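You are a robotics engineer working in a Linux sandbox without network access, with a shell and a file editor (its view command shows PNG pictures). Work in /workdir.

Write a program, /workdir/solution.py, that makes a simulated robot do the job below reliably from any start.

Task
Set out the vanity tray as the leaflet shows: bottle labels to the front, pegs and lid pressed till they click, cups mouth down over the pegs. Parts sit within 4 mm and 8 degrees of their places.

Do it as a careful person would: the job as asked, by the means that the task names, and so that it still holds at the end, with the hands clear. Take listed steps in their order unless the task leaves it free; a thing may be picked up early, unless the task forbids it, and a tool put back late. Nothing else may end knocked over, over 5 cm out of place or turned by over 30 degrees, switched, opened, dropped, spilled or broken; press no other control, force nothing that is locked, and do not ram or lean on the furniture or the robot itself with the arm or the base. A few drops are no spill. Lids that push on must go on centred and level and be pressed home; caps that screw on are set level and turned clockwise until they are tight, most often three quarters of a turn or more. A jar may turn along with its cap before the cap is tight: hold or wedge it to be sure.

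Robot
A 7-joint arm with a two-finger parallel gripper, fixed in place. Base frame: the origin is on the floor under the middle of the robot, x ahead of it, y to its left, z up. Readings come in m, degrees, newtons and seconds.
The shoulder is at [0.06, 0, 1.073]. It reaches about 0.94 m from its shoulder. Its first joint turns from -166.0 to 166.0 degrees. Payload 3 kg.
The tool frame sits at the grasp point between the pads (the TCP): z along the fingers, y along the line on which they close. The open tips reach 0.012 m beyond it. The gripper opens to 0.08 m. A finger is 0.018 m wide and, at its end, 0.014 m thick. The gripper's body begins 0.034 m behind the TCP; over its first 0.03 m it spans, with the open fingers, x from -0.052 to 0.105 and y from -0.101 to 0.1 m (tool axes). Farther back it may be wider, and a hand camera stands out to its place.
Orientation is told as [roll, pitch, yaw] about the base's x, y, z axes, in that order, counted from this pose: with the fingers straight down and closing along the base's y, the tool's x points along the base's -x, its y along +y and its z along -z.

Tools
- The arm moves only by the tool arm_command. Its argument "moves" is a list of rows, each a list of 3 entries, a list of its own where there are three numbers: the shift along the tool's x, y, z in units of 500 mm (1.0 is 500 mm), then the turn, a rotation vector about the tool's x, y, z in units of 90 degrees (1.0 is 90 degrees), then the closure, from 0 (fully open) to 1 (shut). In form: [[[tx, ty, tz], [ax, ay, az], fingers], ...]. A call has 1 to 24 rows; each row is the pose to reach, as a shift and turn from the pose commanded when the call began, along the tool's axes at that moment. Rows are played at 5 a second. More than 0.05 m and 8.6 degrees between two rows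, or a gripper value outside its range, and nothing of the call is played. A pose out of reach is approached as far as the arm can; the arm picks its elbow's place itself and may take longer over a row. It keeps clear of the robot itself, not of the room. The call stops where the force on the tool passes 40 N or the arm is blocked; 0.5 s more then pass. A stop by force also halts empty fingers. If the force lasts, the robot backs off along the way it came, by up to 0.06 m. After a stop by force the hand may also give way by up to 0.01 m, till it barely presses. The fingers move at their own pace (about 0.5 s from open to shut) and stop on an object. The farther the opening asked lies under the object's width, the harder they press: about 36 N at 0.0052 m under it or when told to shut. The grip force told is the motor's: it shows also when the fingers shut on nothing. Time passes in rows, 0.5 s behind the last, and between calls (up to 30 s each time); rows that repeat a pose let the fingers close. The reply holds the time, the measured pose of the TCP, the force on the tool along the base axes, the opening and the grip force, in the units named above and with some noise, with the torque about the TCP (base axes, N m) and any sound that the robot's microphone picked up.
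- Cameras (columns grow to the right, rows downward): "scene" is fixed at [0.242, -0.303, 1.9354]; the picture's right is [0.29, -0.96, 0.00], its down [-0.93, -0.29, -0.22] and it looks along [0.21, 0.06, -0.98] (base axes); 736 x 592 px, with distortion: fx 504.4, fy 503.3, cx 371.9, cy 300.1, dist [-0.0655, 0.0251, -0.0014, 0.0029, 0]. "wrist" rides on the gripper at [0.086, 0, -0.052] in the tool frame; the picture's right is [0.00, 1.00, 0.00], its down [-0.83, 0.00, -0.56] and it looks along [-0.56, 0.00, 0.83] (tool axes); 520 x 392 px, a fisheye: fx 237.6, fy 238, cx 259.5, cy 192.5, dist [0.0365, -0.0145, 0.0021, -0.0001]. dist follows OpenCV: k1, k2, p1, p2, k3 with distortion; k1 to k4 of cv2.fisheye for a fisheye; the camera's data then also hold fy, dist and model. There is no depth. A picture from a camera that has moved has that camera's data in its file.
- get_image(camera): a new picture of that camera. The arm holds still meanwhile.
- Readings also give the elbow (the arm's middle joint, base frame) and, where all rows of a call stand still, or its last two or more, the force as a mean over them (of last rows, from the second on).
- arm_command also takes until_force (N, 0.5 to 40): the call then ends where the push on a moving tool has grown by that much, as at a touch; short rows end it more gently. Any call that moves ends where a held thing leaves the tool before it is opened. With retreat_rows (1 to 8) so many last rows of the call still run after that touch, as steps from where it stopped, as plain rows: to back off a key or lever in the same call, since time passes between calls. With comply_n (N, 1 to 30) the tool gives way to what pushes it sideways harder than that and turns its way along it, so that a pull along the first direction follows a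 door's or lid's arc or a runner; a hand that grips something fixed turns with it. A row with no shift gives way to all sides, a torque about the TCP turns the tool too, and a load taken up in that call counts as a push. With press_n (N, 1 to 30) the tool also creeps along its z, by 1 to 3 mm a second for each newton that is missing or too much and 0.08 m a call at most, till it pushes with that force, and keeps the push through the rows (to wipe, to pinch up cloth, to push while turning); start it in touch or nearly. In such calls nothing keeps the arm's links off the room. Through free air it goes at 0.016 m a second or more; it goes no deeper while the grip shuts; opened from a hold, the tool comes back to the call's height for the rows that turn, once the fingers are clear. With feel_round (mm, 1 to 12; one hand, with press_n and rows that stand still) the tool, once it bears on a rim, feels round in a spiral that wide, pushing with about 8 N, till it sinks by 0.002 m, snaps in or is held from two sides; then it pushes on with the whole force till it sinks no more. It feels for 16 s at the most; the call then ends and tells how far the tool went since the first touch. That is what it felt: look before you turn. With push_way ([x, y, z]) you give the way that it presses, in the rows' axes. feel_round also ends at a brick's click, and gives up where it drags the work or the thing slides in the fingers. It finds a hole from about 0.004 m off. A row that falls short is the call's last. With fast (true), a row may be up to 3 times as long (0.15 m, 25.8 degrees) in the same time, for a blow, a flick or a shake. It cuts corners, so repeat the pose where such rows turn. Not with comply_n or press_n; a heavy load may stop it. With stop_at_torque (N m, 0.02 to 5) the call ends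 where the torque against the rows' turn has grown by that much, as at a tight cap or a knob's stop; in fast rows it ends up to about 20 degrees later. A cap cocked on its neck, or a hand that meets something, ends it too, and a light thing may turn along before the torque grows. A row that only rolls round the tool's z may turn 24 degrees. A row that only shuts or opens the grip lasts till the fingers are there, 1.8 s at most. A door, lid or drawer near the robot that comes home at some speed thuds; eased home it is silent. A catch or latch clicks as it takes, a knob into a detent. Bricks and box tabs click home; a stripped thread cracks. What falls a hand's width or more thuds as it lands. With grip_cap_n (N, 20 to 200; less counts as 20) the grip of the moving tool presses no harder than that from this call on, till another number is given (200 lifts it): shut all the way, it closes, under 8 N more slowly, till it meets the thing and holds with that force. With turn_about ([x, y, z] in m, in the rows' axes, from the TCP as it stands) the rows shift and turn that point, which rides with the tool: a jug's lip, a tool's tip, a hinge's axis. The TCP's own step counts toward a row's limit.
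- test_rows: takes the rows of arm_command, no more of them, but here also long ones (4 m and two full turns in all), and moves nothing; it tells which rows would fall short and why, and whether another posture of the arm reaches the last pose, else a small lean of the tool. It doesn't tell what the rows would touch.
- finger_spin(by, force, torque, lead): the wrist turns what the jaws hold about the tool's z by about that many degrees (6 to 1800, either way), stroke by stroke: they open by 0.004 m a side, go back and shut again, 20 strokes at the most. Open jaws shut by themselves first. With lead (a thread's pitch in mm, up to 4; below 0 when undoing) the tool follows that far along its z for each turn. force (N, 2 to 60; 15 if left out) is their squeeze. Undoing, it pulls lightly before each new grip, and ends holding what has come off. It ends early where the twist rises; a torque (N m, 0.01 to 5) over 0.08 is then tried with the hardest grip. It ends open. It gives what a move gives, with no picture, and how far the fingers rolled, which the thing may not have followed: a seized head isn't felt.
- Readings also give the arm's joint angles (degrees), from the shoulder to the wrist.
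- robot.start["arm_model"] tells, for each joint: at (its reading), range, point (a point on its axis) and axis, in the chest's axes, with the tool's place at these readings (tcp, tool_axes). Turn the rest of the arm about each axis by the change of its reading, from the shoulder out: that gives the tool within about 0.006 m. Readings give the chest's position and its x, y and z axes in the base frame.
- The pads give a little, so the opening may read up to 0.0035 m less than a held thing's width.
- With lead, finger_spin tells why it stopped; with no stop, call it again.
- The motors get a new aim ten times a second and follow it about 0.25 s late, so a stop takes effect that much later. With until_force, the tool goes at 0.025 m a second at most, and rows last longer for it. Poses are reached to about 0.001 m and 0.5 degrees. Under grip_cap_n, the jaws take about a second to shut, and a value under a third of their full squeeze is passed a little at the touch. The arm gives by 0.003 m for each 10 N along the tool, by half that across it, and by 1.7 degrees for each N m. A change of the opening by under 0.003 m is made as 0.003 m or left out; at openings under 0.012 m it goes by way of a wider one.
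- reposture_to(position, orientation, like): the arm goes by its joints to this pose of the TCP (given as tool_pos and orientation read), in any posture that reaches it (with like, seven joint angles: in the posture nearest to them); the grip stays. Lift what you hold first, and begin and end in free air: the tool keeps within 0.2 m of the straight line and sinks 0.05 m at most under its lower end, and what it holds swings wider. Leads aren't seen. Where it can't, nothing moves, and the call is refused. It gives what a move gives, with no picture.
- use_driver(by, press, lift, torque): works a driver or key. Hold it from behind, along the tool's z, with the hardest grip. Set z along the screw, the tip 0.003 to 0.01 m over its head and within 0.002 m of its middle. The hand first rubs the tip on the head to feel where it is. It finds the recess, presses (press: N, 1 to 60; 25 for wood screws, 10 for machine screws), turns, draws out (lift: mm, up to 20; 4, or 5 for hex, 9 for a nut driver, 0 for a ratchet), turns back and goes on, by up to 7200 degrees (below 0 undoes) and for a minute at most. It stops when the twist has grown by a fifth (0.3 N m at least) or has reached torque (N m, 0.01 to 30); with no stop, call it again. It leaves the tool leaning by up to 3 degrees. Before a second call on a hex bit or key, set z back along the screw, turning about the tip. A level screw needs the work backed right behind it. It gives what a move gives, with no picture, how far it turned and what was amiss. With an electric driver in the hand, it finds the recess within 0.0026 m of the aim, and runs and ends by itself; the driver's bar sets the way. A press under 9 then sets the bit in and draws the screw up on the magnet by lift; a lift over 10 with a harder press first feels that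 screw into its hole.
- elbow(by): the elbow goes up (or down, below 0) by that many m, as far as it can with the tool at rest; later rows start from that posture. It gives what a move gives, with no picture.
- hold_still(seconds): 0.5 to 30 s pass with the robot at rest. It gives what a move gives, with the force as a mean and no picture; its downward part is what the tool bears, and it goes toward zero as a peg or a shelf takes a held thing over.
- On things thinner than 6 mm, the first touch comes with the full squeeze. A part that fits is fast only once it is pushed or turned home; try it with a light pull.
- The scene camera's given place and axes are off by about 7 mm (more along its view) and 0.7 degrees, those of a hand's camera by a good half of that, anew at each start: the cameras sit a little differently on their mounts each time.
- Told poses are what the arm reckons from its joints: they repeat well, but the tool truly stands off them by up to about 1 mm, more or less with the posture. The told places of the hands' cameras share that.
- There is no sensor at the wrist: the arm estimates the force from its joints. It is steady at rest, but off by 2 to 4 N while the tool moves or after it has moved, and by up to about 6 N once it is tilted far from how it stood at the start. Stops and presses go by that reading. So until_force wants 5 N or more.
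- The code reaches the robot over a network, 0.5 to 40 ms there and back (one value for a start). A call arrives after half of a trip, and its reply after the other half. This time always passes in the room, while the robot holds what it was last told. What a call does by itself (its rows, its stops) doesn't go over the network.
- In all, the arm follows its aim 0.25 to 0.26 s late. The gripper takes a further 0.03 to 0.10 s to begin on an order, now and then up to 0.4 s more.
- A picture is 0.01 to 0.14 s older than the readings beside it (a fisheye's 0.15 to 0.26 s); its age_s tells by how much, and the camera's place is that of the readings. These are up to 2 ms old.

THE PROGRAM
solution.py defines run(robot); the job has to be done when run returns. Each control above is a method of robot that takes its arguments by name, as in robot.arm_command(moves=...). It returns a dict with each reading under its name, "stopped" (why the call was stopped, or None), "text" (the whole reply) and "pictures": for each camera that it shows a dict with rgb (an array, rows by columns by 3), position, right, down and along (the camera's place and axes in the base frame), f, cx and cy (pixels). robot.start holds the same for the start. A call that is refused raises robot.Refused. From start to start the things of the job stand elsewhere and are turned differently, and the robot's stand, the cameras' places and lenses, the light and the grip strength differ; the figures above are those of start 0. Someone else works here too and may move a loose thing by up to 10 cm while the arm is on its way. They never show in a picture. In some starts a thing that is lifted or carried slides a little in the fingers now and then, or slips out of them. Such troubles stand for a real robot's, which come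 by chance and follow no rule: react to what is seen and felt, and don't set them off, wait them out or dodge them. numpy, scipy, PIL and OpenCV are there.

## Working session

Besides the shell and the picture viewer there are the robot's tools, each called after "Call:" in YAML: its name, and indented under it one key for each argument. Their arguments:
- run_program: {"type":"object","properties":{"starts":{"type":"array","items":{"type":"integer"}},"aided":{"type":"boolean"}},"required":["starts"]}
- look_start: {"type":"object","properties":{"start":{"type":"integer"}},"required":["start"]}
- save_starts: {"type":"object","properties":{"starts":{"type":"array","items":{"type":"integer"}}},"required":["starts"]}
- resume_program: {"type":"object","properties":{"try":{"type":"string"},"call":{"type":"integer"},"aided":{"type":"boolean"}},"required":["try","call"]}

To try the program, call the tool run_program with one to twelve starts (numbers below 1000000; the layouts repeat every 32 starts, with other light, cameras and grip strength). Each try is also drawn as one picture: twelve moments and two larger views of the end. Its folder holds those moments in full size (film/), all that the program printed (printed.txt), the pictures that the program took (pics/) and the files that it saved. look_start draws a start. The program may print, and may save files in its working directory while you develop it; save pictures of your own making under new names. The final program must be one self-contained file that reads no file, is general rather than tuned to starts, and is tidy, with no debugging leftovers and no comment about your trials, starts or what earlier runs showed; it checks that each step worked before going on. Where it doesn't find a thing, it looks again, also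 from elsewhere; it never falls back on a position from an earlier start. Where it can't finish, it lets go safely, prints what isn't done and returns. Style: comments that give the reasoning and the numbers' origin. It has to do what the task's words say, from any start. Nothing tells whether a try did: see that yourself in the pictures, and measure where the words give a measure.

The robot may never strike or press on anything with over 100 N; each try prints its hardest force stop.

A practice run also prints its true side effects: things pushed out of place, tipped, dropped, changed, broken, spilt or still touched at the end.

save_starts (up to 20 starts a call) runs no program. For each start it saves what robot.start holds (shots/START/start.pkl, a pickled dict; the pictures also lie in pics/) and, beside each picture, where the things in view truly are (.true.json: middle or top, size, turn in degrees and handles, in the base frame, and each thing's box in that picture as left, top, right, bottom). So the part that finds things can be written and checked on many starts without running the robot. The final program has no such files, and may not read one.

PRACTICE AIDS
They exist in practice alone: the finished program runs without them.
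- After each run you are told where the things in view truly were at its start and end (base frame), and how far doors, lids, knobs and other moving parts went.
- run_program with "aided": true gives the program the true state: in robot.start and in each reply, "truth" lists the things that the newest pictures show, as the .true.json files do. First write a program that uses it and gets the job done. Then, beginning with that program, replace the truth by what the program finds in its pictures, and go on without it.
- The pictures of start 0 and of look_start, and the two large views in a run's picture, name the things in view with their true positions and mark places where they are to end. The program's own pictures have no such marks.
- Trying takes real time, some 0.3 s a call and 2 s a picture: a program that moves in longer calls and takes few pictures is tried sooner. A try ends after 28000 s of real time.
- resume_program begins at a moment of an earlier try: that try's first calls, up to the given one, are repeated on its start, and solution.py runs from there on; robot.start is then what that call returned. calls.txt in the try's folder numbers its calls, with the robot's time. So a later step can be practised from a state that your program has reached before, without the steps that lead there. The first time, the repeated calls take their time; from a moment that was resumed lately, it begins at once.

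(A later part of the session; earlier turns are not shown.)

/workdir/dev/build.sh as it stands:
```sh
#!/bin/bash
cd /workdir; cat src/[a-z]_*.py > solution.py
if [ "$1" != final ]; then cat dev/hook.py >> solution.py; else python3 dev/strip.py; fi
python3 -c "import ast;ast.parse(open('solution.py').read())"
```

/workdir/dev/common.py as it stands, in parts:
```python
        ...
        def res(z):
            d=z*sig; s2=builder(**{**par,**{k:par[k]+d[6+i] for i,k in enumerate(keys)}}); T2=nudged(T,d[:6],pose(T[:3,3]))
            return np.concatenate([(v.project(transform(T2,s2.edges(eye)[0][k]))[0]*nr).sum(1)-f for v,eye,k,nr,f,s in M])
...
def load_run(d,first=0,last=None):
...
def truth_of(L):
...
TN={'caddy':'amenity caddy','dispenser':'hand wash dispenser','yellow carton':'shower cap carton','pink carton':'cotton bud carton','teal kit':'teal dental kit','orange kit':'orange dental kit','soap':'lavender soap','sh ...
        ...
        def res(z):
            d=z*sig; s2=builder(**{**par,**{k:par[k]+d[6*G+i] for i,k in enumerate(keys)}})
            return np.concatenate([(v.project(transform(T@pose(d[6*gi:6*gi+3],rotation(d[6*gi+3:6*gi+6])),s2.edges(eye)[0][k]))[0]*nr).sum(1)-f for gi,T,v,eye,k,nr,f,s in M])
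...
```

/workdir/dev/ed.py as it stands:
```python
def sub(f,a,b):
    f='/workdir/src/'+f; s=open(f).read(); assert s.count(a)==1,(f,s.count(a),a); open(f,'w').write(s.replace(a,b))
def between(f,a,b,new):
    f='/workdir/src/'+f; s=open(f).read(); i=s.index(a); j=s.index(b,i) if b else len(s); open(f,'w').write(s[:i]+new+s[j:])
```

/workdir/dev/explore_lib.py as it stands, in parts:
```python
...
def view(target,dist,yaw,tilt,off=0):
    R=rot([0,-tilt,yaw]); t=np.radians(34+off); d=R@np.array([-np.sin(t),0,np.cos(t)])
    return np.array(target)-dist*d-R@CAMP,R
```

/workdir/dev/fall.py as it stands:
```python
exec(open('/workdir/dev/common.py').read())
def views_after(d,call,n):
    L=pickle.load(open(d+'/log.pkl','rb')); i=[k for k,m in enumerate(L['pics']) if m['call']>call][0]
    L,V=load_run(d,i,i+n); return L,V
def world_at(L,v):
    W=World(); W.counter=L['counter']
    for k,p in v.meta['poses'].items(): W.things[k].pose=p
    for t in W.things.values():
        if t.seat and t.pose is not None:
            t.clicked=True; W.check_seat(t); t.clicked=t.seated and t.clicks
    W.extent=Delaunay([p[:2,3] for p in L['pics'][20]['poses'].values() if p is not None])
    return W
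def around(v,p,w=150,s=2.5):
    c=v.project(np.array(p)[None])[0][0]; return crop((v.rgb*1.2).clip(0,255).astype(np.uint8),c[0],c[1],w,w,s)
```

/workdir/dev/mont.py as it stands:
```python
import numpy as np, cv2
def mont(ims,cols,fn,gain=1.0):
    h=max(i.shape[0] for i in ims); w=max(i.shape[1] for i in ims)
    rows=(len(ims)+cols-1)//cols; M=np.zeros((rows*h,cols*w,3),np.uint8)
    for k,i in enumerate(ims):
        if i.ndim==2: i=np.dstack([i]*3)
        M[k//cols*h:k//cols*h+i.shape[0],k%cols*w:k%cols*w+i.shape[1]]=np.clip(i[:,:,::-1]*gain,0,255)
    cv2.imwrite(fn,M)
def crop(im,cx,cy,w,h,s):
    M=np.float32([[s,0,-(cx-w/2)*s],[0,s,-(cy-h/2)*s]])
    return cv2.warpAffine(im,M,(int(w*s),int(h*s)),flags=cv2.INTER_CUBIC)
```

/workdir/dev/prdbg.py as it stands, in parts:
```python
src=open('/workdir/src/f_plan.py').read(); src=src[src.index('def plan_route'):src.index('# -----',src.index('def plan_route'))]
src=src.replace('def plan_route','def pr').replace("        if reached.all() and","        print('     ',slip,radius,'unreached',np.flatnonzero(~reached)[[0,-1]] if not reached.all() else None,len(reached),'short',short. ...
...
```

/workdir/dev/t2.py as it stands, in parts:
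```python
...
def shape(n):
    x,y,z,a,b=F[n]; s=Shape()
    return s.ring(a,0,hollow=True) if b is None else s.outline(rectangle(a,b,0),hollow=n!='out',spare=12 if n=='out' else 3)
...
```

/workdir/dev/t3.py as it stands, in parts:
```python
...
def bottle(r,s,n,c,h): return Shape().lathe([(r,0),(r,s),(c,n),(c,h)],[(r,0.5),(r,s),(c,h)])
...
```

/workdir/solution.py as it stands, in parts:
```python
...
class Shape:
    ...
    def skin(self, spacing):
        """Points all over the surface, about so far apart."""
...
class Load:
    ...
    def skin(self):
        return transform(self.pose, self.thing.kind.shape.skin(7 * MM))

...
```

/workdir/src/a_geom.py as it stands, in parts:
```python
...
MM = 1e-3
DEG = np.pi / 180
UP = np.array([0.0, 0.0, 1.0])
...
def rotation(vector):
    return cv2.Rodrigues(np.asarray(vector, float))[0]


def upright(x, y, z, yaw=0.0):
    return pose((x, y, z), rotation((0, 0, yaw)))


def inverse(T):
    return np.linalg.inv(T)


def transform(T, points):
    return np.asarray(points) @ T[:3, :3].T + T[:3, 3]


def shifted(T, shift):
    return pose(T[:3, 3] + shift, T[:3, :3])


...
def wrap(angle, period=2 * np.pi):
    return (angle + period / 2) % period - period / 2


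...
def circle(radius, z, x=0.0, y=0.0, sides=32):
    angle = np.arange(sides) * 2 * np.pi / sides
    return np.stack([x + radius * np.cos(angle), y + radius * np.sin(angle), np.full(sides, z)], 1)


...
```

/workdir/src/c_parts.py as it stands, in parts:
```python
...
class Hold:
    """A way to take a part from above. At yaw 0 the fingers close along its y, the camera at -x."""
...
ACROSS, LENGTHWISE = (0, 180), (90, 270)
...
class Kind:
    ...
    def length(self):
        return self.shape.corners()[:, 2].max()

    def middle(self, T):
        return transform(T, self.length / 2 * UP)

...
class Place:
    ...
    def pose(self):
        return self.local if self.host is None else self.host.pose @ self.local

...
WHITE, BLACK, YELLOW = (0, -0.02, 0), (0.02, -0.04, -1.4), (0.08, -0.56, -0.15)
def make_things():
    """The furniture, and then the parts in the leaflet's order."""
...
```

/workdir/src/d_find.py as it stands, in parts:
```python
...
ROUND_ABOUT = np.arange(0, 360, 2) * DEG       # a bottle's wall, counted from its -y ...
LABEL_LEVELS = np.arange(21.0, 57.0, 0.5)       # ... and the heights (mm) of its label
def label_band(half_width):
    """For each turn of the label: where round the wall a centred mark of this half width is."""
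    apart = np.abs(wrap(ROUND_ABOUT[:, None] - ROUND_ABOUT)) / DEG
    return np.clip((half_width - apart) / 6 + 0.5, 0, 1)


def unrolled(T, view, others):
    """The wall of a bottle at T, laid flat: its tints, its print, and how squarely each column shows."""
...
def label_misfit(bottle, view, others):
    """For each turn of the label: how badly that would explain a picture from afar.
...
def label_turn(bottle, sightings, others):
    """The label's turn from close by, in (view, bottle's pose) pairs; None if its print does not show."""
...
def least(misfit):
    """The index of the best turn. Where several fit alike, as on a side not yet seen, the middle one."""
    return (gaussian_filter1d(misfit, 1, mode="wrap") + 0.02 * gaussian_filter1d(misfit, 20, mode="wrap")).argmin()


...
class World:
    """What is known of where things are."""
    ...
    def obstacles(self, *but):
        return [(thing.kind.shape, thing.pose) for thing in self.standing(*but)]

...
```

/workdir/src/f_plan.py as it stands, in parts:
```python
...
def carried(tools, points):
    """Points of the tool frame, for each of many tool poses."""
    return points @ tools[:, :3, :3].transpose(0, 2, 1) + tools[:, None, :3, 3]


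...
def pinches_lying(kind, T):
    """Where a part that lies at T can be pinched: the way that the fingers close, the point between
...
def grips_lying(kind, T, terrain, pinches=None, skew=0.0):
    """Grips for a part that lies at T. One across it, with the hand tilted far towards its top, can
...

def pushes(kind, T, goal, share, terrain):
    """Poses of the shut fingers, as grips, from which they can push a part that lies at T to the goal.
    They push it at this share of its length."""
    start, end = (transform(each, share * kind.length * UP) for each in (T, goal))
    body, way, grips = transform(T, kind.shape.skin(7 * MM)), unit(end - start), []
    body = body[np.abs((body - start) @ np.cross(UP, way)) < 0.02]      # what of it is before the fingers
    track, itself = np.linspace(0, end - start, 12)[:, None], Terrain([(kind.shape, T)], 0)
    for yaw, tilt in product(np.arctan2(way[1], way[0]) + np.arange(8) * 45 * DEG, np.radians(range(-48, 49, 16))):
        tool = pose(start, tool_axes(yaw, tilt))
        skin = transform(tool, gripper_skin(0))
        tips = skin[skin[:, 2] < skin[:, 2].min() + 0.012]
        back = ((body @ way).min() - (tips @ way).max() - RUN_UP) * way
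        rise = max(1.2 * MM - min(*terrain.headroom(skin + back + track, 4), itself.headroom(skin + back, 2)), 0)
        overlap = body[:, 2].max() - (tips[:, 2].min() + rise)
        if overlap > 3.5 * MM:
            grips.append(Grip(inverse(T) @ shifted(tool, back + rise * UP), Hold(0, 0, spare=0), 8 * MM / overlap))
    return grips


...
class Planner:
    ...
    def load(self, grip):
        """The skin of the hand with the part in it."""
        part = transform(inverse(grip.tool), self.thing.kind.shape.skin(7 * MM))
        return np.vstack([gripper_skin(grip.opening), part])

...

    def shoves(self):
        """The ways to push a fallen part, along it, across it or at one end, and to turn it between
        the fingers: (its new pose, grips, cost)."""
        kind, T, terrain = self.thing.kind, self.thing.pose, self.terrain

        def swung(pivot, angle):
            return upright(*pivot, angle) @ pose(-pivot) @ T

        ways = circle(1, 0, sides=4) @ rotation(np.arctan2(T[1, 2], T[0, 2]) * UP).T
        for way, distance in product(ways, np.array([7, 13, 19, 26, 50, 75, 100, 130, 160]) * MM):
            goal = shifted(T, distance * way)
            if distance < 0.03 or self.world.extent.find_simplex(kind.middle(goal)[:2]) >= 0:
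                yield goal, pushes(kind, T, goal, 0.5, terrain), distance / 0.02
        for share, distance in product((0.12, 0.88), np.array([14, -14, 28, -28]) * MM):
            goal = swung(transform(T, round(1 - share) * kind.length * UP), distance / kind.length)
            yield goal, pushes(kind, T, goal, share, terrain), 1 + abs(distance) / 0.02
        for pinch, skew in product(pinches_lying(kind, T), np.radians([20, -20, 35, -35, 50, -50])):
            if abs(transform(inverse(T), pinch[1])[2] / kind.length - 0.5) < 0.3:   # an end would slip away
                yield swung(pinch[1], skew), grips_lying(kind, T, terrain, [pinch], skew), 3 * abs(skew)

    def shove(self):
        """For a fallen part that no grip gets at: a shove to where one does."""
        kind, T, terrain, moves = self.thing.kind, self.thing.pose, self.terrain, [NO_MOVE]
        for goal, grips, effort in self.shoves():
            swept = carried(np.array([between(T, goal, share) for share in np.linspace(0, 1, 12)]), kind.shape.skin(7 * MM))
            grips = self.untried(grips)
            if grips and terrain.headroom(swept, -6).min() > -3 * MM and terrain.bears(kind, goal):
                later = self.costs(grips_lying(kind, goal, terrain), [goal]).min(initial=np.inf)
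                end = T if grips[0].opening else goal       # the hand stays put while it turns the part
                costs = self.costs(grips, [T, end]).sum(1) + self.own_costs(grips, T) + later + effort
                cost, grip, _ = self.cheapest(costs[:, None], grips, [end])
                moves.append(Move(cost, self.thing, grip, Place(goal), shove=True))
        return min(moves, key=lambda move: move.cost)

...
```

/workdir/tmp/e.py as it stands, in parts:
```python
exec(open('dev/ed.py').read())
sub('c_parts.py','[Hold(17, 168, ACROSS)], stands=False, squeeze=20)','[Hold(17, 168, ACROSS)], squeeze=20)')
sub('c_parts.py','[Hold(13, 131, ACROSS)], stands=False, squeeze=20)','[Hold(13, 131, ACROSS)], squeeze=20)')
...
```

View /tmp/a.png

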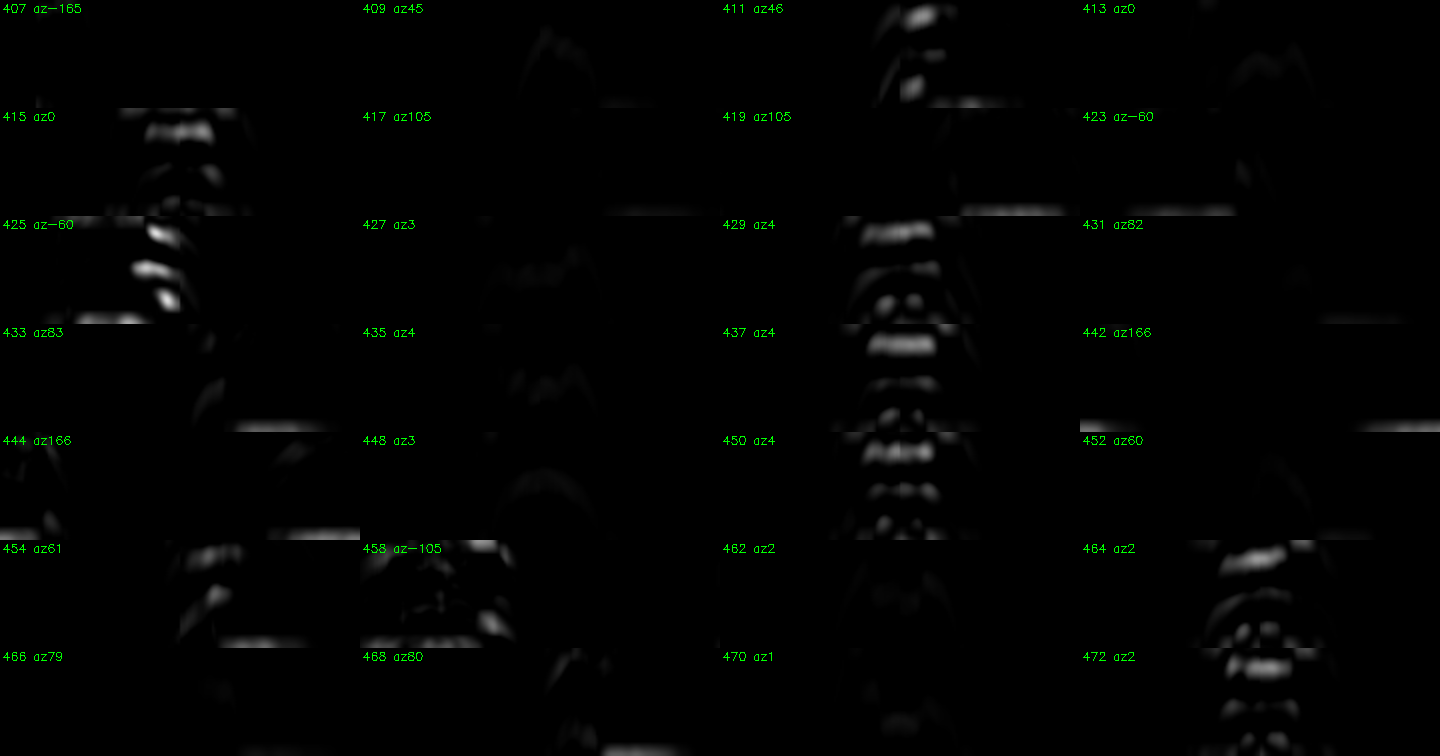

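```bash
cd /workdir && cat > dev/t71.py <<'E'
# conditioner label: gather ink lines for all views before it is taken
import sys; args=sys.argv[1:]
exec(open('/workdir/dev/fall.py').read())
note=lambda *a:None
out=[]
for d in args:
    try: L=pickle.load(open(d+'/log.pkl','rb'))
    except Exception: continue
    P=L['pics']
    if L.get('base'): continue
    tr=[t for t in truth_of(L) if t['name']==TN['conditioner']]
    idx=[i for i,m in enumerate(P) if m['holding']=='conditioner']
    if not tr or not idx: continue
    tr=tr[0]
    T0=P[idx[0]]['poses']['conditioner']
    if np.linalg.norm(T0[:2,3]-tr['centre'][:2])>0.005: print(d,'moved'); continue
    first=[i for i,m in enumerate(P) if m['poses'].get('conditioner') is not None][0]
    last=idx[0]; k=last
    while k>0 and P[k-1]['holding'] is None: k-=1
    _,V=load_run(d,0,first); _,V2=load_run(d,k+1,last)
    Ws=world_at(L,V2[0]); W0=World(); 
    for kk,p in P[first]['poses'].items(): W0.things[kk].pose=p
    for tag,vs,W in (('survey',V,W0),('hover',V2,Ws)):
        for v in vs:
            th=W.things['conditioner']
            T=v.meta['poses'].get('conditioner') if tag=='hover' else P[first]['poses']['conditioner']
            if tag=='hover': T=[m for m in P if m['call']>v.meta['call']+1][0]['poses']['conditioner']
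            th.pose=upright(*T[:3,3],tr['yaw']*DEG)
            tints,ink,facing=unrolled(th.pose,v,W.obstacles(th))
            if facing.max()<0.2: continue
            dv=v.eye-th.pose[:3,3]-0.04*UP
            out.append(dict(run=d,tag=tag,call=v.meta['call'],ink=ink.astype(np.float16),facing=facing,dist=np.linalg.norm(dv),az=wrap(np.arctan2(dv[1],dv[0])-(tr['yaw']-90)*DEG)/DEG))
    print(d,len(out),flush=True)
pickle.dump(out,open('tmp/ink.pkl','wb'))
E
ls -d runs/0[23]* | wc -l; time python3 dev/t71.py $(ls -d runs/0[23]*) 2>&1 | tail -70 | tr '\n' ' '
```

```text
47
runs/021_start1 16 runs/021_start32 32 runs/021_start4 46 runs/021_start5 61 runs/022_start33 78 runs/022_start36 90 runs/022_start6 98 runs/022_start8 108 runs/024_start12 120 runs/024_start13 127 runs/024_start14 136 runs/024_start15 147 runs/025_start16 161 runs/025_start17 171 runs/026_start2 187 runs/026_start3 199 runs/026_start7 213 runs/026_start9 228 runs/028_start10 245 runs/028_start11 257 runs/030_start19 272 runs/030_start20 290 runs/030_start21 302 runs/031_start4 318 runs/031_start5 329 runs/032_start6 336 runs/032_start8 346 runs/033_start12 359 runs/033_start13 366 runs/034_start64 377 runs/034_start65 392 runs/034_start66 408 runs/034_start67 418 runs/034_start73 443 runs/034_start74 456 runs/034_start75 467 runs/034_start78 478 runs/034_start79 489 runs/034_start80 503 runs/034_start81 512 runs/034_start83 526 
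real	0m21.767s
user	0m20.657s
sys	0m0.591s
```

```bash
cd /workdir && cat > dev/t72.py <<'E'
exec(open('/workdir/dev/common.py').read())
O=pickle.load(open('tmp/ink.pkl','rb'))
lines=make_things()['conditioner'].lines
rows=[]
for o in O:
    ink=o['ink'].astype(np.float32); f=o['facing']; res=238*f/o['dist']*MM
    for level,hw in lines:
        line=grey_closing(ink[:, np.abs(LABEL_LEVELS - level) < 2.6].max(1), 5, mode="wrap")
        a=np.abs(wrap(ROUND_ABOUT))/DEG
        for k in range(0,180,3):
            if f[k]>0.2: rows.append((level,res[k],f[k],line[k],1 if a[k]<hw-8 else 0 if a[k]>hw+25 else -1,res.max(),o['tag']=='hover'))
R=np.array(rows)
for level,_ in lines:
    print(level)
    for lo,hi in zip([0,.2,.3,.4,.5,.6,.8],[.2,.3,.4,.5,.6,.8,3]):
        s=(R[:,0]==level)&(R[:,5]>=lo)&(R[:,5]<hi)&(R[:,2]>0.25)
        p,n=R[s&(R[:,4]==1),3],R[s&(R[:,4]==0),3]
        if len(p) and len(n): print('  res %.1f-%.1f'%(lo,hi),'on',len(p),np.percentile(p,[10,25,50,90]).round(3),'off',len(n),np.percentile(n,[50,75,90,98]).round(3))
E
python3 dev/t72.py
```

```text
49.7
  res 0.0-0.2 on 12 [0. 0. 0. 0.] off 260 [0. 0. 0. 0.]
  res 0.2-0.3 on 384 [0.    0.    0.006 0.035] off 1505 [0.    0.    0.004 0.01 ]
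  res 0.3-0.4 on 512 [0.    0.01  0.023 0.06 ] off 2788 [0.    0.002 0.007 0.015]
  res 0.4-0.5 on 196 [0.033 0.043 0.057 0.103] off 181 [0.    0.002 0.008 0.018]
  res 0.5-0.6 on 35 [0.061 0.065 0.075 0.091] off 6 [0.    0.    0.002 0.003]
  res 0.6-0.8 on 201 [0.07  0.082 0.105 0.135] off 331 [0.002 0.006 0.009 0.015]
  res 0.8-3.0 on 98 [0.108 0.121 0.14  0.19 ] off 113 [0.001 0.006 0.014 0.024]
37.5
  res 0.0-0.2 on 28 [0.    0.    0.    0.015] off 244 [0. 0. 0. 0.]
  res 0.2-0.3 on 541 [0.    0.    0.001 0.021] off 1341 [0.    0.    0.    0.009]
  res 0.3-0.4 on 744 [0.    0.004 0.019 0.06 ] off 2515 [0.    0.    0.001 0.008]
  res 0.4-0.5 on 274 [0.007 0.015 0.04  0.079] off 143 [0.    0.    0.002 0.009]
  res 0.5-0.6 on 49 [0.036 0.042 0.059 0.09 ] off 2 [0. 0. 0. 0.]
  res 0.6-0.8 on 296 [0.06  0.08  0.094 0.137] off 301 [0.    0.001 0.005 0.014]
  res 0.8-3.0 on 142 [0.105 0.118 0.135 0.173] off 96 [0.    0.    0.002 0.009]
27
  res 0.0-0.2 on 7 [0.    0.    0.002 0.01 ] off 279 [0.004 0.005 0.007 0.008]
  res 0.2-0.3 on 219 [0.002 0.003 0.006 0.018] off 1656 [0.007 0.009 0.011 0.015]
  res 0.3-0.4 on 279 [0.002 0.006 0.012 0.046] off 3033 [0.008 0.01  0.013 0.016]
  res 0.4-0.5 on 106 [0.007 0.019 0.048 0.114] off 218 [0.007 0.009 0.01  0.013]
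  res 0.5-0.6 on 20 [0.035 0.043 0.057 0.114] off 12 [0.005 0.006 0.006 0.006]
  res 0.6-0.8 on 112 [0.063 0.086 0.106 0.159] off 366 [0.005 0.008 0.01  0.014]
  res 0.8-3.0 on 54 [0.095 0.118 0.153 0.21 ] off 145 [0.007 0.009 0.012 0.019]
```

```bash
cd /workdir && cat > dev/t73.py <<'E'
exec(open('/workdir/dev/common.py').read())
O=pickle.load(open('tmp/ink.pkl','rb'))
LINES=make_things()['conditioner'].lines
def lines_of(o):
    ink=o['ink'].astype(np.float32)
    return [(grey_closing(ink[:, np.abs(LABEL_LEVELS - level) < 2.6].max(1), 5, mode="wrap"), hw) for level,hw in LINES]
def old(o):
    f=o['facing']; weight=(f>0.25)*(0.1*f/o['dist'])**2
    return sum((label_band(hw-2)-((l-0.02)/0.06).clip(0,1))**2@weight for l,hw in lines_of(o))
def scaled(a,b,lo,cap=0.13,thr=0.012):
    def m(o):
        f=o['facing']; weight=(f>0.25)*(0.1*f/o['dist'])**2
        res=238*f.max()/o['dist']*MM
        full=np.clip((res-a)*b,lo,cap)
        return sum((label_band(hw-2)-((l-thr)/full).clip(0,1))**2@weight for l,hw in lines_of(o))
    return m
def asym(a,b,thr,w):
    def m(o):
        f=o['facing']; weight=(f>0.25)*(0.1*f/o['dist'])**2
        res=238*f.max()/o['dist']*MM
        trust=np.clip((res-a)/b,0.0,1); out=0
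        for l,hw in lines_of(o):
            seen=((l-thr)/w).clip(0,1); band=label_band(hw-2)
            out=out+((1-band)*seen+band*(1-seen)*trust)@weight
        return out
    return m
def lin(a,b,thr=0.01,cap=0.1):
    def m(o):
        f=o['facing']; weight=(f>0.25)*(0.1*f/o['dist'])**2
        res=238*f.max()/o['dist']*MM
        full=np.clip((res-a)*b,0.01,cap)
        return sum((label_band(hw-2)*full-(l-thr).clip(0,full))**2@weight/full**2*np.minimum(full/0.04,1) for l,hw in lines_of(o))
    return m
runs=sorted(set(o['run'] for o in O))
for name,fn in [('old',old),('scaled',scaled(.3,.15,.012)),('scaled2',scaled(.33,.15,.01,0.08,0.014)),('asym',asym(.3,.4,.012,.015)),('asym2',asym(.3,.3,.012,.02)),('asym3',asym(.25,.4,.014,.03)),('lin',lin(.3,.15))]:
    es,eh,steps=[],[],[]
    for r in runs:
        M=sum(fn(o) for o in O if o['run']==r and o['tag']=='survey')+0*ROUND_ABOUT
        es.append(abs(wrap(ROUND_ABOUT[least(M)]))/DEG)
        for o in O:
            if o['run']==r and o['tag']=='hover':
                M=M+fn(o); steps.append(abs(wrap(ROUND_ABOUT[least(M)]))/DEG)
        eh.append(abs(wrap(ROUND_ABOUT[least(M)]))/DEG)
    print(name,'\n survey',np.sort(es).round().astype(int),'\n final',np.sort(eh).round().astype(int),'\n steps>15',int((np.array(steps)>15).sum()),len(steps))
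E
python3 dev/t73.py
```

```text
old 
 survey [  0   2   4   6   8  12  12  16  16  22  24  32  32  42  42  50  50  54  54  56  56  74  76  78  82  84 108 108 108 108 120 122 122 122 156 156 168 172 172 178 178] 
 final [  0   0   0   0   0   0   0   0   0   0   0   0   0   0   0   0   2   2   2   2   2   2   2   2   2   2   2   2   2   2   2   2   2   2   2   4   4   4  50 108 164] 
 steps>15 65 167
scaled 
 survey [  0   0   0   0   0   0   0   0   0   2   2   2   2   2   4   4   8   8  10  16  16  28  32  34  38  42  44  54  56  72  72  76  80 106 108 108 108 122 122 178 178] 
 final [  0   0   0   0   0   0   0   0   0   0   0   0   0   0   0   0   0   0   0   0   0   0   2   2   2   2   2   2   2   2   2   2   2   2   2   2   2   4   6   6 108] 
 steps>15 19 167
scaled2 
 survey [  0   0   0   0   0   0   0   0   2   2   2   2   2   2   4   4   8  10  12  16  16  26  32  34  40  42  44  54  56  72  72  76  80 106 108 108 108 122 122 178 178] 
 final [  0   0   0   0   0   0   0   0   0   0   0   0   0   0   0   0   0   0   0   0   0   0   2   2   2   2   2   2   2   2   2   2   2   2   2   2   2   4   6   6 108] 
 steps>15 19 167
asym 
 survey [  0   0   0   0   0   0   0   0   0   2   2   2   2   2   2   2   2   4   4   4   4   4   4   6   6   6   8   8   8   8  12  16  22  28  46  50  52  56  80  88 160] 
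 final [ 0  0  0  0  0  0  0  0  0  0  0  0  0  0  2  2  2  2  2  2  2  2  2  2  2  2  2  2  2  2  2  2  2  4  4  4  4  4  4  8 10] 
 steps>15 7 167
asym2 
 survey [ 0  0  0  0  0  0  0  0  0  2  2  2  2  2  2  2  2  4  4  4  4  4  4  6  6  6  6  6  6  8 12 16 18 20 26 50 52 52 56 80 88] 
 final [0 0 0 0 0 0 0 0 0 0 0 0 0 0 0 0 0 0 0 2 2 2 2 2 2 2 2 2 2 2 2 2 2 2 2 4 4 4 4 6 8] 
 steps>15 7 167
asym3 
 survey [  0   0   0   0   0   0   0   0   2   2   2   2   2   2   2   2   4   4   4   4   4   4   6   6   6   8  10  20  24  34  40  46  46  46  46  52  52  74 100 106 118] 
 final [  0   0   0   0   0   0   0   0   0   0   0   0   0   0   0   0   0   2   2   2   2   2   2   2   2   2   2   2   2   2   2   2   2   2   2   2   2   4   6   6 106] 
 steps>15 9 167
lin 
 survey [  0   0   0   0   2   2   2   2   2   2   2   2   2   2   4   4   6   8   8   8  16  16  32  32  36  36  36  42  54  56  72  72  80 104 108 108 110 122 122 178 178] 
 final [  0   0   0   0   0   0   0   0   0   0   0   0   0   0   0   0   0   0   0   0   0   2   2   2   2   2   2   2   2   2   2   2   2   2   2   2   2   2   6   8 108] 
 steps>15 17 167
```

```bash
cd /workdir && python3 - <<'E'
exec(open('dev/ed.py').read())
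f='src/d_find.py'
between(f,'def label_misfit(','def label_turn(','''def label_misfit(bottle, view, others):
    """For each turn of the label: how badly that would explain a picture from afar.

    The label is pale paper that reaches 62 degrees to either side; on the white bottle only its
    lines of print show."""
    tints, ink, facing = unrolled(bottle.pose, view, others)
    distance = np.linalg.norm(view.eye - bottle.pose[:3, 3] - 0.04 * UP)
    # A column counts by the square of the pixels that a degree of it takes up.
    weight = (facing > 0.25) * (0.1 * facing / distance) ** 2
    if bottle.colour != WHITE:
        own = np.array(bottle.colour[:2])
        paper = np.clip(1.6 - 2 * np.median(tints[..., :2], 1) @ own / (own @ own), 0, 1)
        return 3 * (label_band(62) - paper) ** 2 @ weight
    # Blank wall shows up to 0.012 of ink. Print fades into that between 0.6 and 0.3 pixels to the
    # millimetre, so in such a picture it tells little if there is none to be seen.
    legible, misfit = np.clip(view.focal[0] * MM * facing.max() / distance / 0.3 - 1, 0, 1), 0
    for level, half_width in bottle.lines:
        line = grey_closing(ink[:, np.abs(LABEL_LEVELS - level) < 2.6].max(1), 5, mode="wrap")
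        seen, wanted = np.clip((line - 0.012) / 0.02, 0, 1), label_band(half_width - 2)
        misfit += (seen * (1 - wanted) + legible * wanted * (1 - seen)) @ weight
    return misfit


''')
E
grep -n "def label_turn" -B6 src/d_find.py; cat dev/ed.py; for r in runs/034*; do echo -n "$r: "; for b in shampoo conditioner "shower gel" "body lotion"; do echo -n "$(grep -c "^$b seat" $r/notes.txt) "; done; echo; done
```

```text
212-        return 3 * compare(1.6 - 2 * np.median(tints[..., :2], 1) @ own / (own @ own), 62)
213-    lines = [(grey_closing(ink[:, np.abs(LABEL_LEVELS - level) < 2.6].max(1), 5, mode="wrap"), half_width)
214-             for level, half_width in bottle.lines]
215-    return sum(compare((line - 0.02) / 0.06, half_width - 2) for line, half_width in lines)
216-
217-
218:def label_turn(bottle, sightings, others):
def sub(f,a,b):
    f='/workdir/src/'+f; s=open(f).read(); assert s.count(a)==1,(f,s.count(a),a); open(f,'w').write(s.replace(a,b))
def between(f,a,b,new):
    f='/workdir/src/'+f; s=open(f).read(); i=s.index(a); j=s.index(b,i) if b else len(s); open(f,'w').write(s[:i]+new+s[j:])
runs/034_start64: 1 2 1 1 
runs/034_start65: 1 2 1 1 
runs/034_start66: 1 3 1 1 
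runs/034_start67: 1 2 1 1 
runs/034_start73: 2 16 2 1 
runs/034_start74: 1 2 3 2 
runs/034_start75: 2 1 1 1 
runs/034_start78: 1 1 1 1 
runs/034_start79: 1 3 1 1 
runs/034_start80: 1 2 1 0 
runs/034_start81: 1 1 1 1 
runs/034_start83: 1 2 1 1 Traceback (most recent call last):
  File "<stdin>", line 3, in <module>
  File "<string>", line 4, in between
FileNotFoundError: [Errno 2] No such file or directory: '/workdir/src/src/d_find.py'
```

```bash
cd /workdir && python3 - <<'E'
exec(open('dev/ed.py').read())
f='d_find.py'
between(f,'def label_misfit(','def label_turn(','''def label_misfit(bottle, view, others):
    """For each turn of the label: how badly that would explain a picture from afar.

    The label is pale paper that reaches 62 degrees to either side; on the white bottle only its
    lines of print show."""
    tints, ink, facing = unrolled(bottle.pose, view, others)
    distance = np.linalg.norm(view.eye - bottle.pose[:3, 3] - 0.04 * UP)
    # A column counts by the square of the pixels that a degree of it takes up.
    weight = (facing > 0.25) * (0.1 * facing / distance) ** 2
    if bottle.colour != WHITE:
        own = np.array(bottle.colour[:2])
        paper = np.clip(1.6 - 2 * np.median(tints[..., :2], 1) @ own / (own @ own), 0, 1)
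        return 3 * (label_band(62) - paper) ** 2 @ weight
    # Blank wall shows up to 0.012 of ink. Print fades into that between 0.6 and 0.3 pixels to the
    # millimetre, so in such a picture it tells little if there is none to be seen.
    legible, misfit = np.clip(view.focal[0] * MM * facing.max() / distance / 0.3 - 1, 0, 1), 0
    for level, half_width in bottle.lines:
        line = grey_closing(ink[:, np.abs(LABEL_LEVELS - level) < 2.6].max(1), 5, mode="wrap")
        seen, wanted = np.clip((line - 0.012) / 0.02, 0, 1), label_band(half_width - 2)
        misfit += (seen * (1 - wanted) + legible * wanted * (1 - seen)) @ weight
    return misfit


''')
f='f_plan.py'
sub(f,'''def pushes(kind, T, goal, share, terrain):
    """Poses of the shut fingers, as grips, from which they can push a part that lies at T to the goal.
    They push it at this share of its length."""
    start, end = (transform(each, share * kind.length * UP) for each in (T, goal))
''','''def pushes(kind, T, goal, terrain):
    """Poses of the shut fingers, as grips, from which they can push a part that lies at T to the goal."""
    start, end = kind.middle(T), kind.middle(goal)
''')
between(f,'    def shoves(self):','    def shove(self):','''    def shoves(self):
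        """The ways to push a fallen part, along it or across it, and to turn it between the fingers:
        (its new pose, grips, cost)."""
        kind, T, terrain = self.thing.kind, self.thing.pose, self.terrain
        ways = circle(1, 0, sides=4) @ rotation(np.arctan2(T[1, 2], T[0, 2]) * UP).T
        for way, distance in product(ways, np.array([7, 13, 19, 26, 50, 75, 100, 130, 160]) * MM):
            goal = shifted(T, distance * way)
            if distance < 0.03 or self.world.extent.find_simplex(kind.middle(goal)[:2]) >= 0:
                yield goal, pushes(kind, T, goal, terrain), distance / 0.02
        for pinch, skew in product(pinches_lying(kind, T), np.radians([20, -20, 35, -35, 50, -50])):
            if abs(transform(inverse(T), pinch[1])[2] / kind.length - 0.5) < 0.3:   # an end would slip away
                goal = upright(*pinch[1], skew) @ pose(-pinch[1]) @ T
                yield goal, grips_lying(kind, T, terrain, [pinch], skew), 3 * abs(skew)

''')
E
dev/build.sh final && python3 dev/lint.py; cat dev/drop.py dev/only.py; cat src/e_arm.py
```

```text
unused run
long 600 124 SIGN = Kind(sign_shape(), 180, along_x(79.2, -18, 0, 18), [Hold(3, 62, ACROSS), Hold(3, 69, ACROSS, cost=3)], wobble=np.inf,
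long 1585 123 2 * half[axis] / MM) for axis in (1, 2) for corner in product((-1, 1), repeat=2) if abs(T[2, axis]) < 0.5]
long 1835 124 swept = carried(np.array([between(T, goal, share) for share in np.linspace(0, 1, 12)]), kind.shape.skin(7 * MM))
2483 lines
import sys
s=open('/workdir/solution.py').read()
open('/workdir/solution.py','w').write(s.replace('_DROP = []','_DROP = %r'%sys.argv[1:]))
import sys
s=open('/workdir/solution.py').read()
open('/workdir/solution.py','w').write(s.replace('_ONLY = []','_ONLY = %r'%sys.argv[1:]))


# ----------------------------------------------------------------------------------------------
# The arm
# ----------------------------------------------------------------------------------------------

FINGERS_DOWN = np.diag([-1.0, 1.0, -1.0])   # the tool's axes at orientation [0, 0, 0]
FULL_OPENING = 0.08
# The open pads' black faces on the camera's side, as measured: the middle of their tips, and their span.
PAD_TIPS, PAD_SPAN = np.array([9, 0, 8.35]) * MM, 97.4 * MM
STRETCHED = 27 * DEG    # joint 4 where upper arm and forearm are in line
SWIVEL = 0.25           # the elbow's readiness to swing aside, which it must near a straight wrist


class Trouble(Exception):
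    """A step did not go as planned; whoever asked for it looks again and tries anew."""


def tool_axes(yaw, tilt=0.0, roll=0.0):
    """Fingers down, then tilted so that the hand leans to its camera's side, then turned by yaw."""
    return Rotation.from_euler("xyz", [roll, -tilt, yaw]).as_matrix() @ FINGERS_DOWN


def tool_angles(T):
    roll, pitch, yaw = Rotation.from_matrix(T[:3, :3] @ FINGERS_DOWN).as_euler("xyz")
    return np.array([yaw, -pitch, roll])


def finger_shape(opening):
    """Both fingers in the tool frame: pads with straight backs, on links that slant outwards."""
    shape, half = Shape(), opening / MM / 2
    for side in (-1, 1):
        def section(inner, outer, z, width=18.0):
            return rectangle(width, outer - inner, z, y=side * (half + (inner + outer) / 2))
        shape.solid(section(0, 14, 12), section(0, 15, -7))
        shape.solid(section(0, 15, -7), section(12, 26, -22, 21))
        shape.solid(section(12, 26, -22, 21), section(12, 26, -34, 21))
    return shape


def hand_shape(spare=0.0):
    """The hand without its fingers in the tool frame, larger by spare (mm) on all sides."""
    def section(x0, x1, width, z):
        return rectangle(x1 - x0 + 2 * spare, width + 2 * spare, z + spare, x=(x0 + x1) / 2)
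    shape = Shape()
    shape.solid(section(-21, 21, 204, -34), section(-32, 32, 204, -100))    # body
    shape.solid(section(-52, 0, 36, -45), section(-52, 0, 36, -100))        # box on its back
    shape.solid(section(66, 108, 36, -38), section(66, 108, 36, -90))       # camera
    shape.solid(section(20, 80, 24, -62), section(20, 80, 24, -100))        # its bracket
    shape.solid(section(-45, 45, 200, -100), section(-45, 45, 200, -150))   # flange, grip, cable
    return shape.solid(circle(46 + spare, -150, sides=12), circle(46 + spare, -290, sides=12))


# What of the hand its own camera sees: the underside of the body.
PALM = Shape().solid(rectangle(46, 204, -34), rectangle(50, 204, -60))


def place_by_pads(views):
    """The camera's place in the tool frame, from how the wide open pads look to it."""
    def end_of_black(start, way):
        line = (start + np.outer(np.arange(0, 12, 0.05), way)) * MM
        grey = np.median([view.sample(view.project(transform(view.tool, line))[0]).mean(1) for view in views], 0)
        return line[gaussian_filter1d(grey, 8, order=1).argmax()]

    left, right = (end_of_black((9, 43 * side, 0), (0, side, 0))[1] for side in (-1, 1))
    tip = np.mean([end_of_black((9, 45 * side, 3), (0, 0, 1))[2] for side in (-1, 1)])
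    eye = transform(inverse(views[0].tool), views[0].eye)
    return PAD_TIPS + (eye - (PAD_TIPS[0], (left + right) / 2, tip)) * PAD_SPAN / (right - left)


class Chain:
    """The arm's kinematics, for many poses at once, with the elbow up (joint 3 near zero)."""

    def __init__(self, start):
        model, chest = start["arm_model"], np.array(start["chest position"])
        self.at = np.radians(model["at"])
        self.low, self.high = np.radians(model["range"]).T
        self.points = np.array(model["point"]) + chest
        self.axes = unit(np.array(model["axis"], float))
        self.tool = pose(np.array(model["tcp"]) + chest, np.array(model["tool_axes"]).T)
        self.shoulder = self.points[1]

    def forward(self, joints):
        """Tool positions and axes, and a point on each joint's axis with its direction."""
        R, t = np.tile(np.eye(3), (len(joints), 1, 1)), np.zeros((len(joints), 3))
        points, axes = [], []
        for point, axis, angle in zip(self.points, self.axes, (joints - self.at).T):
            points.append(R @ point + t)
            axes.append(R @ axis)
            R = R @ Rotation.from_rotvec(np.outer(angle, axis)).as_matrix()
            t = points[-1] - R @ point
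        return R @ self.tool[:3, 3] + t, R @ self.tool[:3, :3], np.stack(points, 1), np.stack(axes, 1)

    def polar(self, positions):
        x, y = (positions[..., i] - self.shoulder[i] for i in (0, 1))
        return np.arctan2(y, x), np.hypot(x, y)

    def solve(self, tools, spare=True):
        """Joint angles for these tool poses, and which of them are reached, with room to spare."""
        bearing = self.polar(tools[:, :3, 3])[0]
        joints = np.tile(np.radians([0, 20, 0, 110, 0, 50, 0.0]), (len(tools), 1))
        joints[:, 0] = bearing
        joints[:, 6] = bearing - np.arctan2(-tools[:, 0, 1], tools[:, 1, 1])
        miss, busy = np.zeros(len(tools)), np.arange(len(tools))
        for _ in range(40):
            position, R, points, axes = self.forward(joints[busy])
            turn = Rotation.from_matrix(tools[busy, :3, :3] @ R.transpose(0, 2, 1)).as_rotvec()
            error = np.hstack([tools[busy, :3, 3] - position, 0.3 * turn])
            miss[busy] = np.linalg.norm(error, axis=1)
            J = np.concatenate([np.cross(axes, position[:, None] - points), 0.3 * axes], 2)
            J[:, 2] *= SWIVEL
            damped = J.transpose(0, 2, 1) @ J + (2e-5 + 0.01 * miss[busy, None, None]) * np.eye(6)
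            step = (J @ np.linalg.solve(damped, error[..., None]))[..., 0]
            step[:, 2] *= SWIVEL
            joints[busy] += step / np.maximum(1, np.abs(step).max(1) / 0.4)[:, None]
            joints[busy, 3] = joints[busy, 3].clip(STRETCHED + 3 * DEG, None)
            busy = busy[miss[busy] > 0.3 * MM]
            if not len(busy):
                break
        middle = (self.low + self.high) / 2
        joints = middle + wrap(joints - middle)
        room = np.minimum(joints - self.low, self.high - joints)
        return joints, (miss < 0.5 * MM) & (room.min(1) > spare * 4 * DEG) & (room[:, 6] > spare * 10 * DEG)

    def wrist_points(self, joints):
        """Points on the underside of the wrist housing and the forearm, taken as a row of balls."""
        _, _, points, axes = self.forward(joints)
        ball = np.vstack([circle(np.cos(a), -np.sin(a), sides=n)
                          for a, n in ((0, 12), (0.6, 10), (1.1, 6), (np.pi / 2, 1))])
        # How far back along the forearm, how far to its side, and the radius (m).
        balls = [(0, -0.01, 0.054), (0, 0.04, 0.056), (0, 0.085, 0.056), (0.06, 0.09, 0.045),
                 (0.13, 0.07, 0.045), (0.2, 0.02, 0.06), (0.27, 0, 0.062)]
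        return np.concatenate([(points[:, 5] - back * axes[:, 4] + side * axes[:, 5])[:, None]
                               + radius * ball for back, side, radius in balls], 1)


class Arm:
    """Moves the tool through poses given in the base frame, and takes the hand's pictures."""

    def __init__(self, robot):
        self.robot = robot
        self.chain = Chain(robot.start)
        self.state = robot.start
        self.opening = self.width       # what the fingers are asked for with the next rows
        self.aimed = self.tool          # the commanded pose, from which the next rows count
        self.clicked = False
        told = robot.start["pictures"]["wrist"]
        axes = Rotation.from_matrix(np.transpose([told["right"], told["down"], told["along"]]))
        self.mount = inverse(self.tool) @ pose(told["position"], axes.as_matrix())

    @property
    def tool(self):
        roll, pitch, yaw = np.radians(self.state["orientation"])
        return pose(self.state["tool_pos"], tool_axes(yaw, -pitch, roll))

    @property
    def joints(self):
        return np.radians(self.state["joint angles"])

    @property
    def width(self):
        return self.state["width"]

    @property
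    def alarmed(self):
        """Whether the last call ended because the fingers felt nothing between them any more."""
        return "left the tool" in (self.state["stopped"] or "")

    def look(self):
        # The camera's told pose and the tool's disagree by a millimetre or two. It is the tool
        # that has to get somewhere, so the camera's pose is reckoned from the tool's.
        picture = self.robot.get_image(camera="wrist")["pictures"]["wrist"]
        return View(picture, self.tool, self.mount, self.width)

    def raised(self, height):
        return shifted(self.aimed, height * UP)

    def command(self, poses, **options):
        """Plays one row for each pose; tells whether it got to the last one unstopped."""
        closure = float(np.clip(1 - self.opening / FULL_OPENING, 0, 1))
        steps = np.array([inverse(self.aimed) @ T for T in poses])
        shifts, turns = steps[:, :3, 3] / 0.5, Rotation.from_matrix(steps[:, :3, :3]).as_rotvec() / (90 * DEG)
        try:
            self.state = self.robot.arm_command(
                moves=[[shift, turn, closure] for shift, turn in zip(shifts.tolist(), turns.tolist())], **options)
        except self.robot.Refused as refusal:
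            raise Trouble(f"the arm refused a move ({refusal})") from None
        self.clicked |= any(sound in str(self.state.get("heard")) for sound in ("snap", "click"))
        stop, tool = self.state["stopped"] or "", self.tool
        # No reading tells the commanded pose, and the joints stick, so that the measured one strays
        # from it by some tenths of a millimetre. It is reckoned from both: the longer the move,
        # the less the rows are to be trusted.
        reckoned, trust = poses[-1], 0.75 - np.linalg.norm(steps[-1][:3, 3]) / 0.2
        if "on the row's line" in stop:
            line = [between(A, B, share) for A, B in zip([self.aimed] + poses, poses) for share in np.linspace(0, 1, 9)]
            reckoned = min(line, key=lambda T: np.linalg.norm(T[:3, 3] - tool[:3, 3]))
        elif stop or gap(tool, reckoned)[0] > 2 * MM:
            trust = 0
        self.aimed = between(tool, reckoned, max(trust, 0))
        distance, angle = gap(tool, poses[-1])
        return not stop and distance < 8 * MM and angle < 3 * DEG

    def follow(self, poses, stride=0.045, **options):
        """Goes straight from pose to pose; tells whether it got to the last one unstopped."""
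        path = []
        for A, B in zip([self.aimed] + poses, poses):
            distance, angle = gap(A, B)
            count = int(max(distance / stride, angle / (8.1 * DEG))) + 1
            path += [between(A, B, share) for share in np.arange(1, count + 1) / count]
        path.append(path[-1])   # a still row, so that the next picture, which is old, shows no motion
        return all(self.command(path[first:first + 24], **options) for first in range(0, len(path), 24))

    def set_opening(self, opening, **options):
        self.opening = opening
        self.command([self.aimed] * 2, **options)

    def feel_round(self, force, spiral):
        """Feels round on a rim for the hole, and then presses straight down."""
        self.command([self.aimed] * 24, press_n=force, feel_round=spiral, push_way=(-self.aimed[2, :3]).tolist())

    def rest(self, seconds):
        self.state = self.robot.hold_still(seconds=seconds)

    def tidy_posture(self):
        """Goes back to the posture that the plans assume, since the wrist's housing swings with
        the elbow. With joint steps of 30 degrees, the tool strays by about 8 mm on the way."""
        for _ in range(3):
            joints, reached = self.chain.solve(self.tool[None])
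            drift = joints[0] - self.joints
            swing = np.linalg.norm(self.chain.wrist_points(joints) - self.chain.wrist_points(self.joints[None]), axis=2)
            if not reached[0] or swing.max() < 0.02:
                return
            like = self.joints + drift / max(np.abs(drift).max() / (30 * DEG), 1)
            try:
                self.state = self.robot.reposture_to(position=self.state["tool_pos"], like=np.degrees(like).tolist(),
                                                     orientation=self.state["orientation"])
            except self.robot.Refused:
                return      # the posture that it has reaches this pose as well
            self.aimed = self.tool
```

```bash
cd /workdir && python3 - <<'E'
exec(open('dev/ed.py').read())
sub('c_parts.py','''[Hold(3, 62, ACROSS), Hold(3, 69, ACROSS, cost=3)], wobble=np.inf,
            lies=((90, 90),), waists=(72, 56, 20))''','''[Hold(3, 62, ACROSS), Hold(3, 69, ACROSS, cost=3)],
            wobble=np.inf, lies=((90, 90),), waists=(72, 56, 20))''')
sub('f_plan.py','''                 2 * half[axis] / MM) for axis in (1, 2) for corner in product((-1, 1), repeat=2) if abs(T[2, axis]) < 0.5]''',
'''                 2 * half[axis] / MM)
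                for axis in (1, 2) if abs(T[2, axis]) < 0.5 for corner in product((-1, 1), repeat=2)]''')
sub('f_plan.py','''            swept = carried(np.array([between(T, goal, share) for share in np.linspace(0, 1, 12)]), kind.shape.skin(7 * MM))
''','''            way = np.array([between(T, goal, share) for share in np.linspace(0, 1, 12)])
            swept = carried(way, kind.shape.skin(7 * MM))
''')
E
dev/build.sh final && python3 dev/lint.py; mkdir -p bak/src_035 && cp src/* bak/src_035/; dev/build.sh && python3 dev/drop.py caddy caddy lid conditioner "body lotion" "left cup" && grep -n "^_DROP = " solution.py
```

```text
unused run
2485 lines
2531:_DROP = ['caddy', 'caddy', 'lid', 'conditioner', 'body lotion', 'left cup']
```

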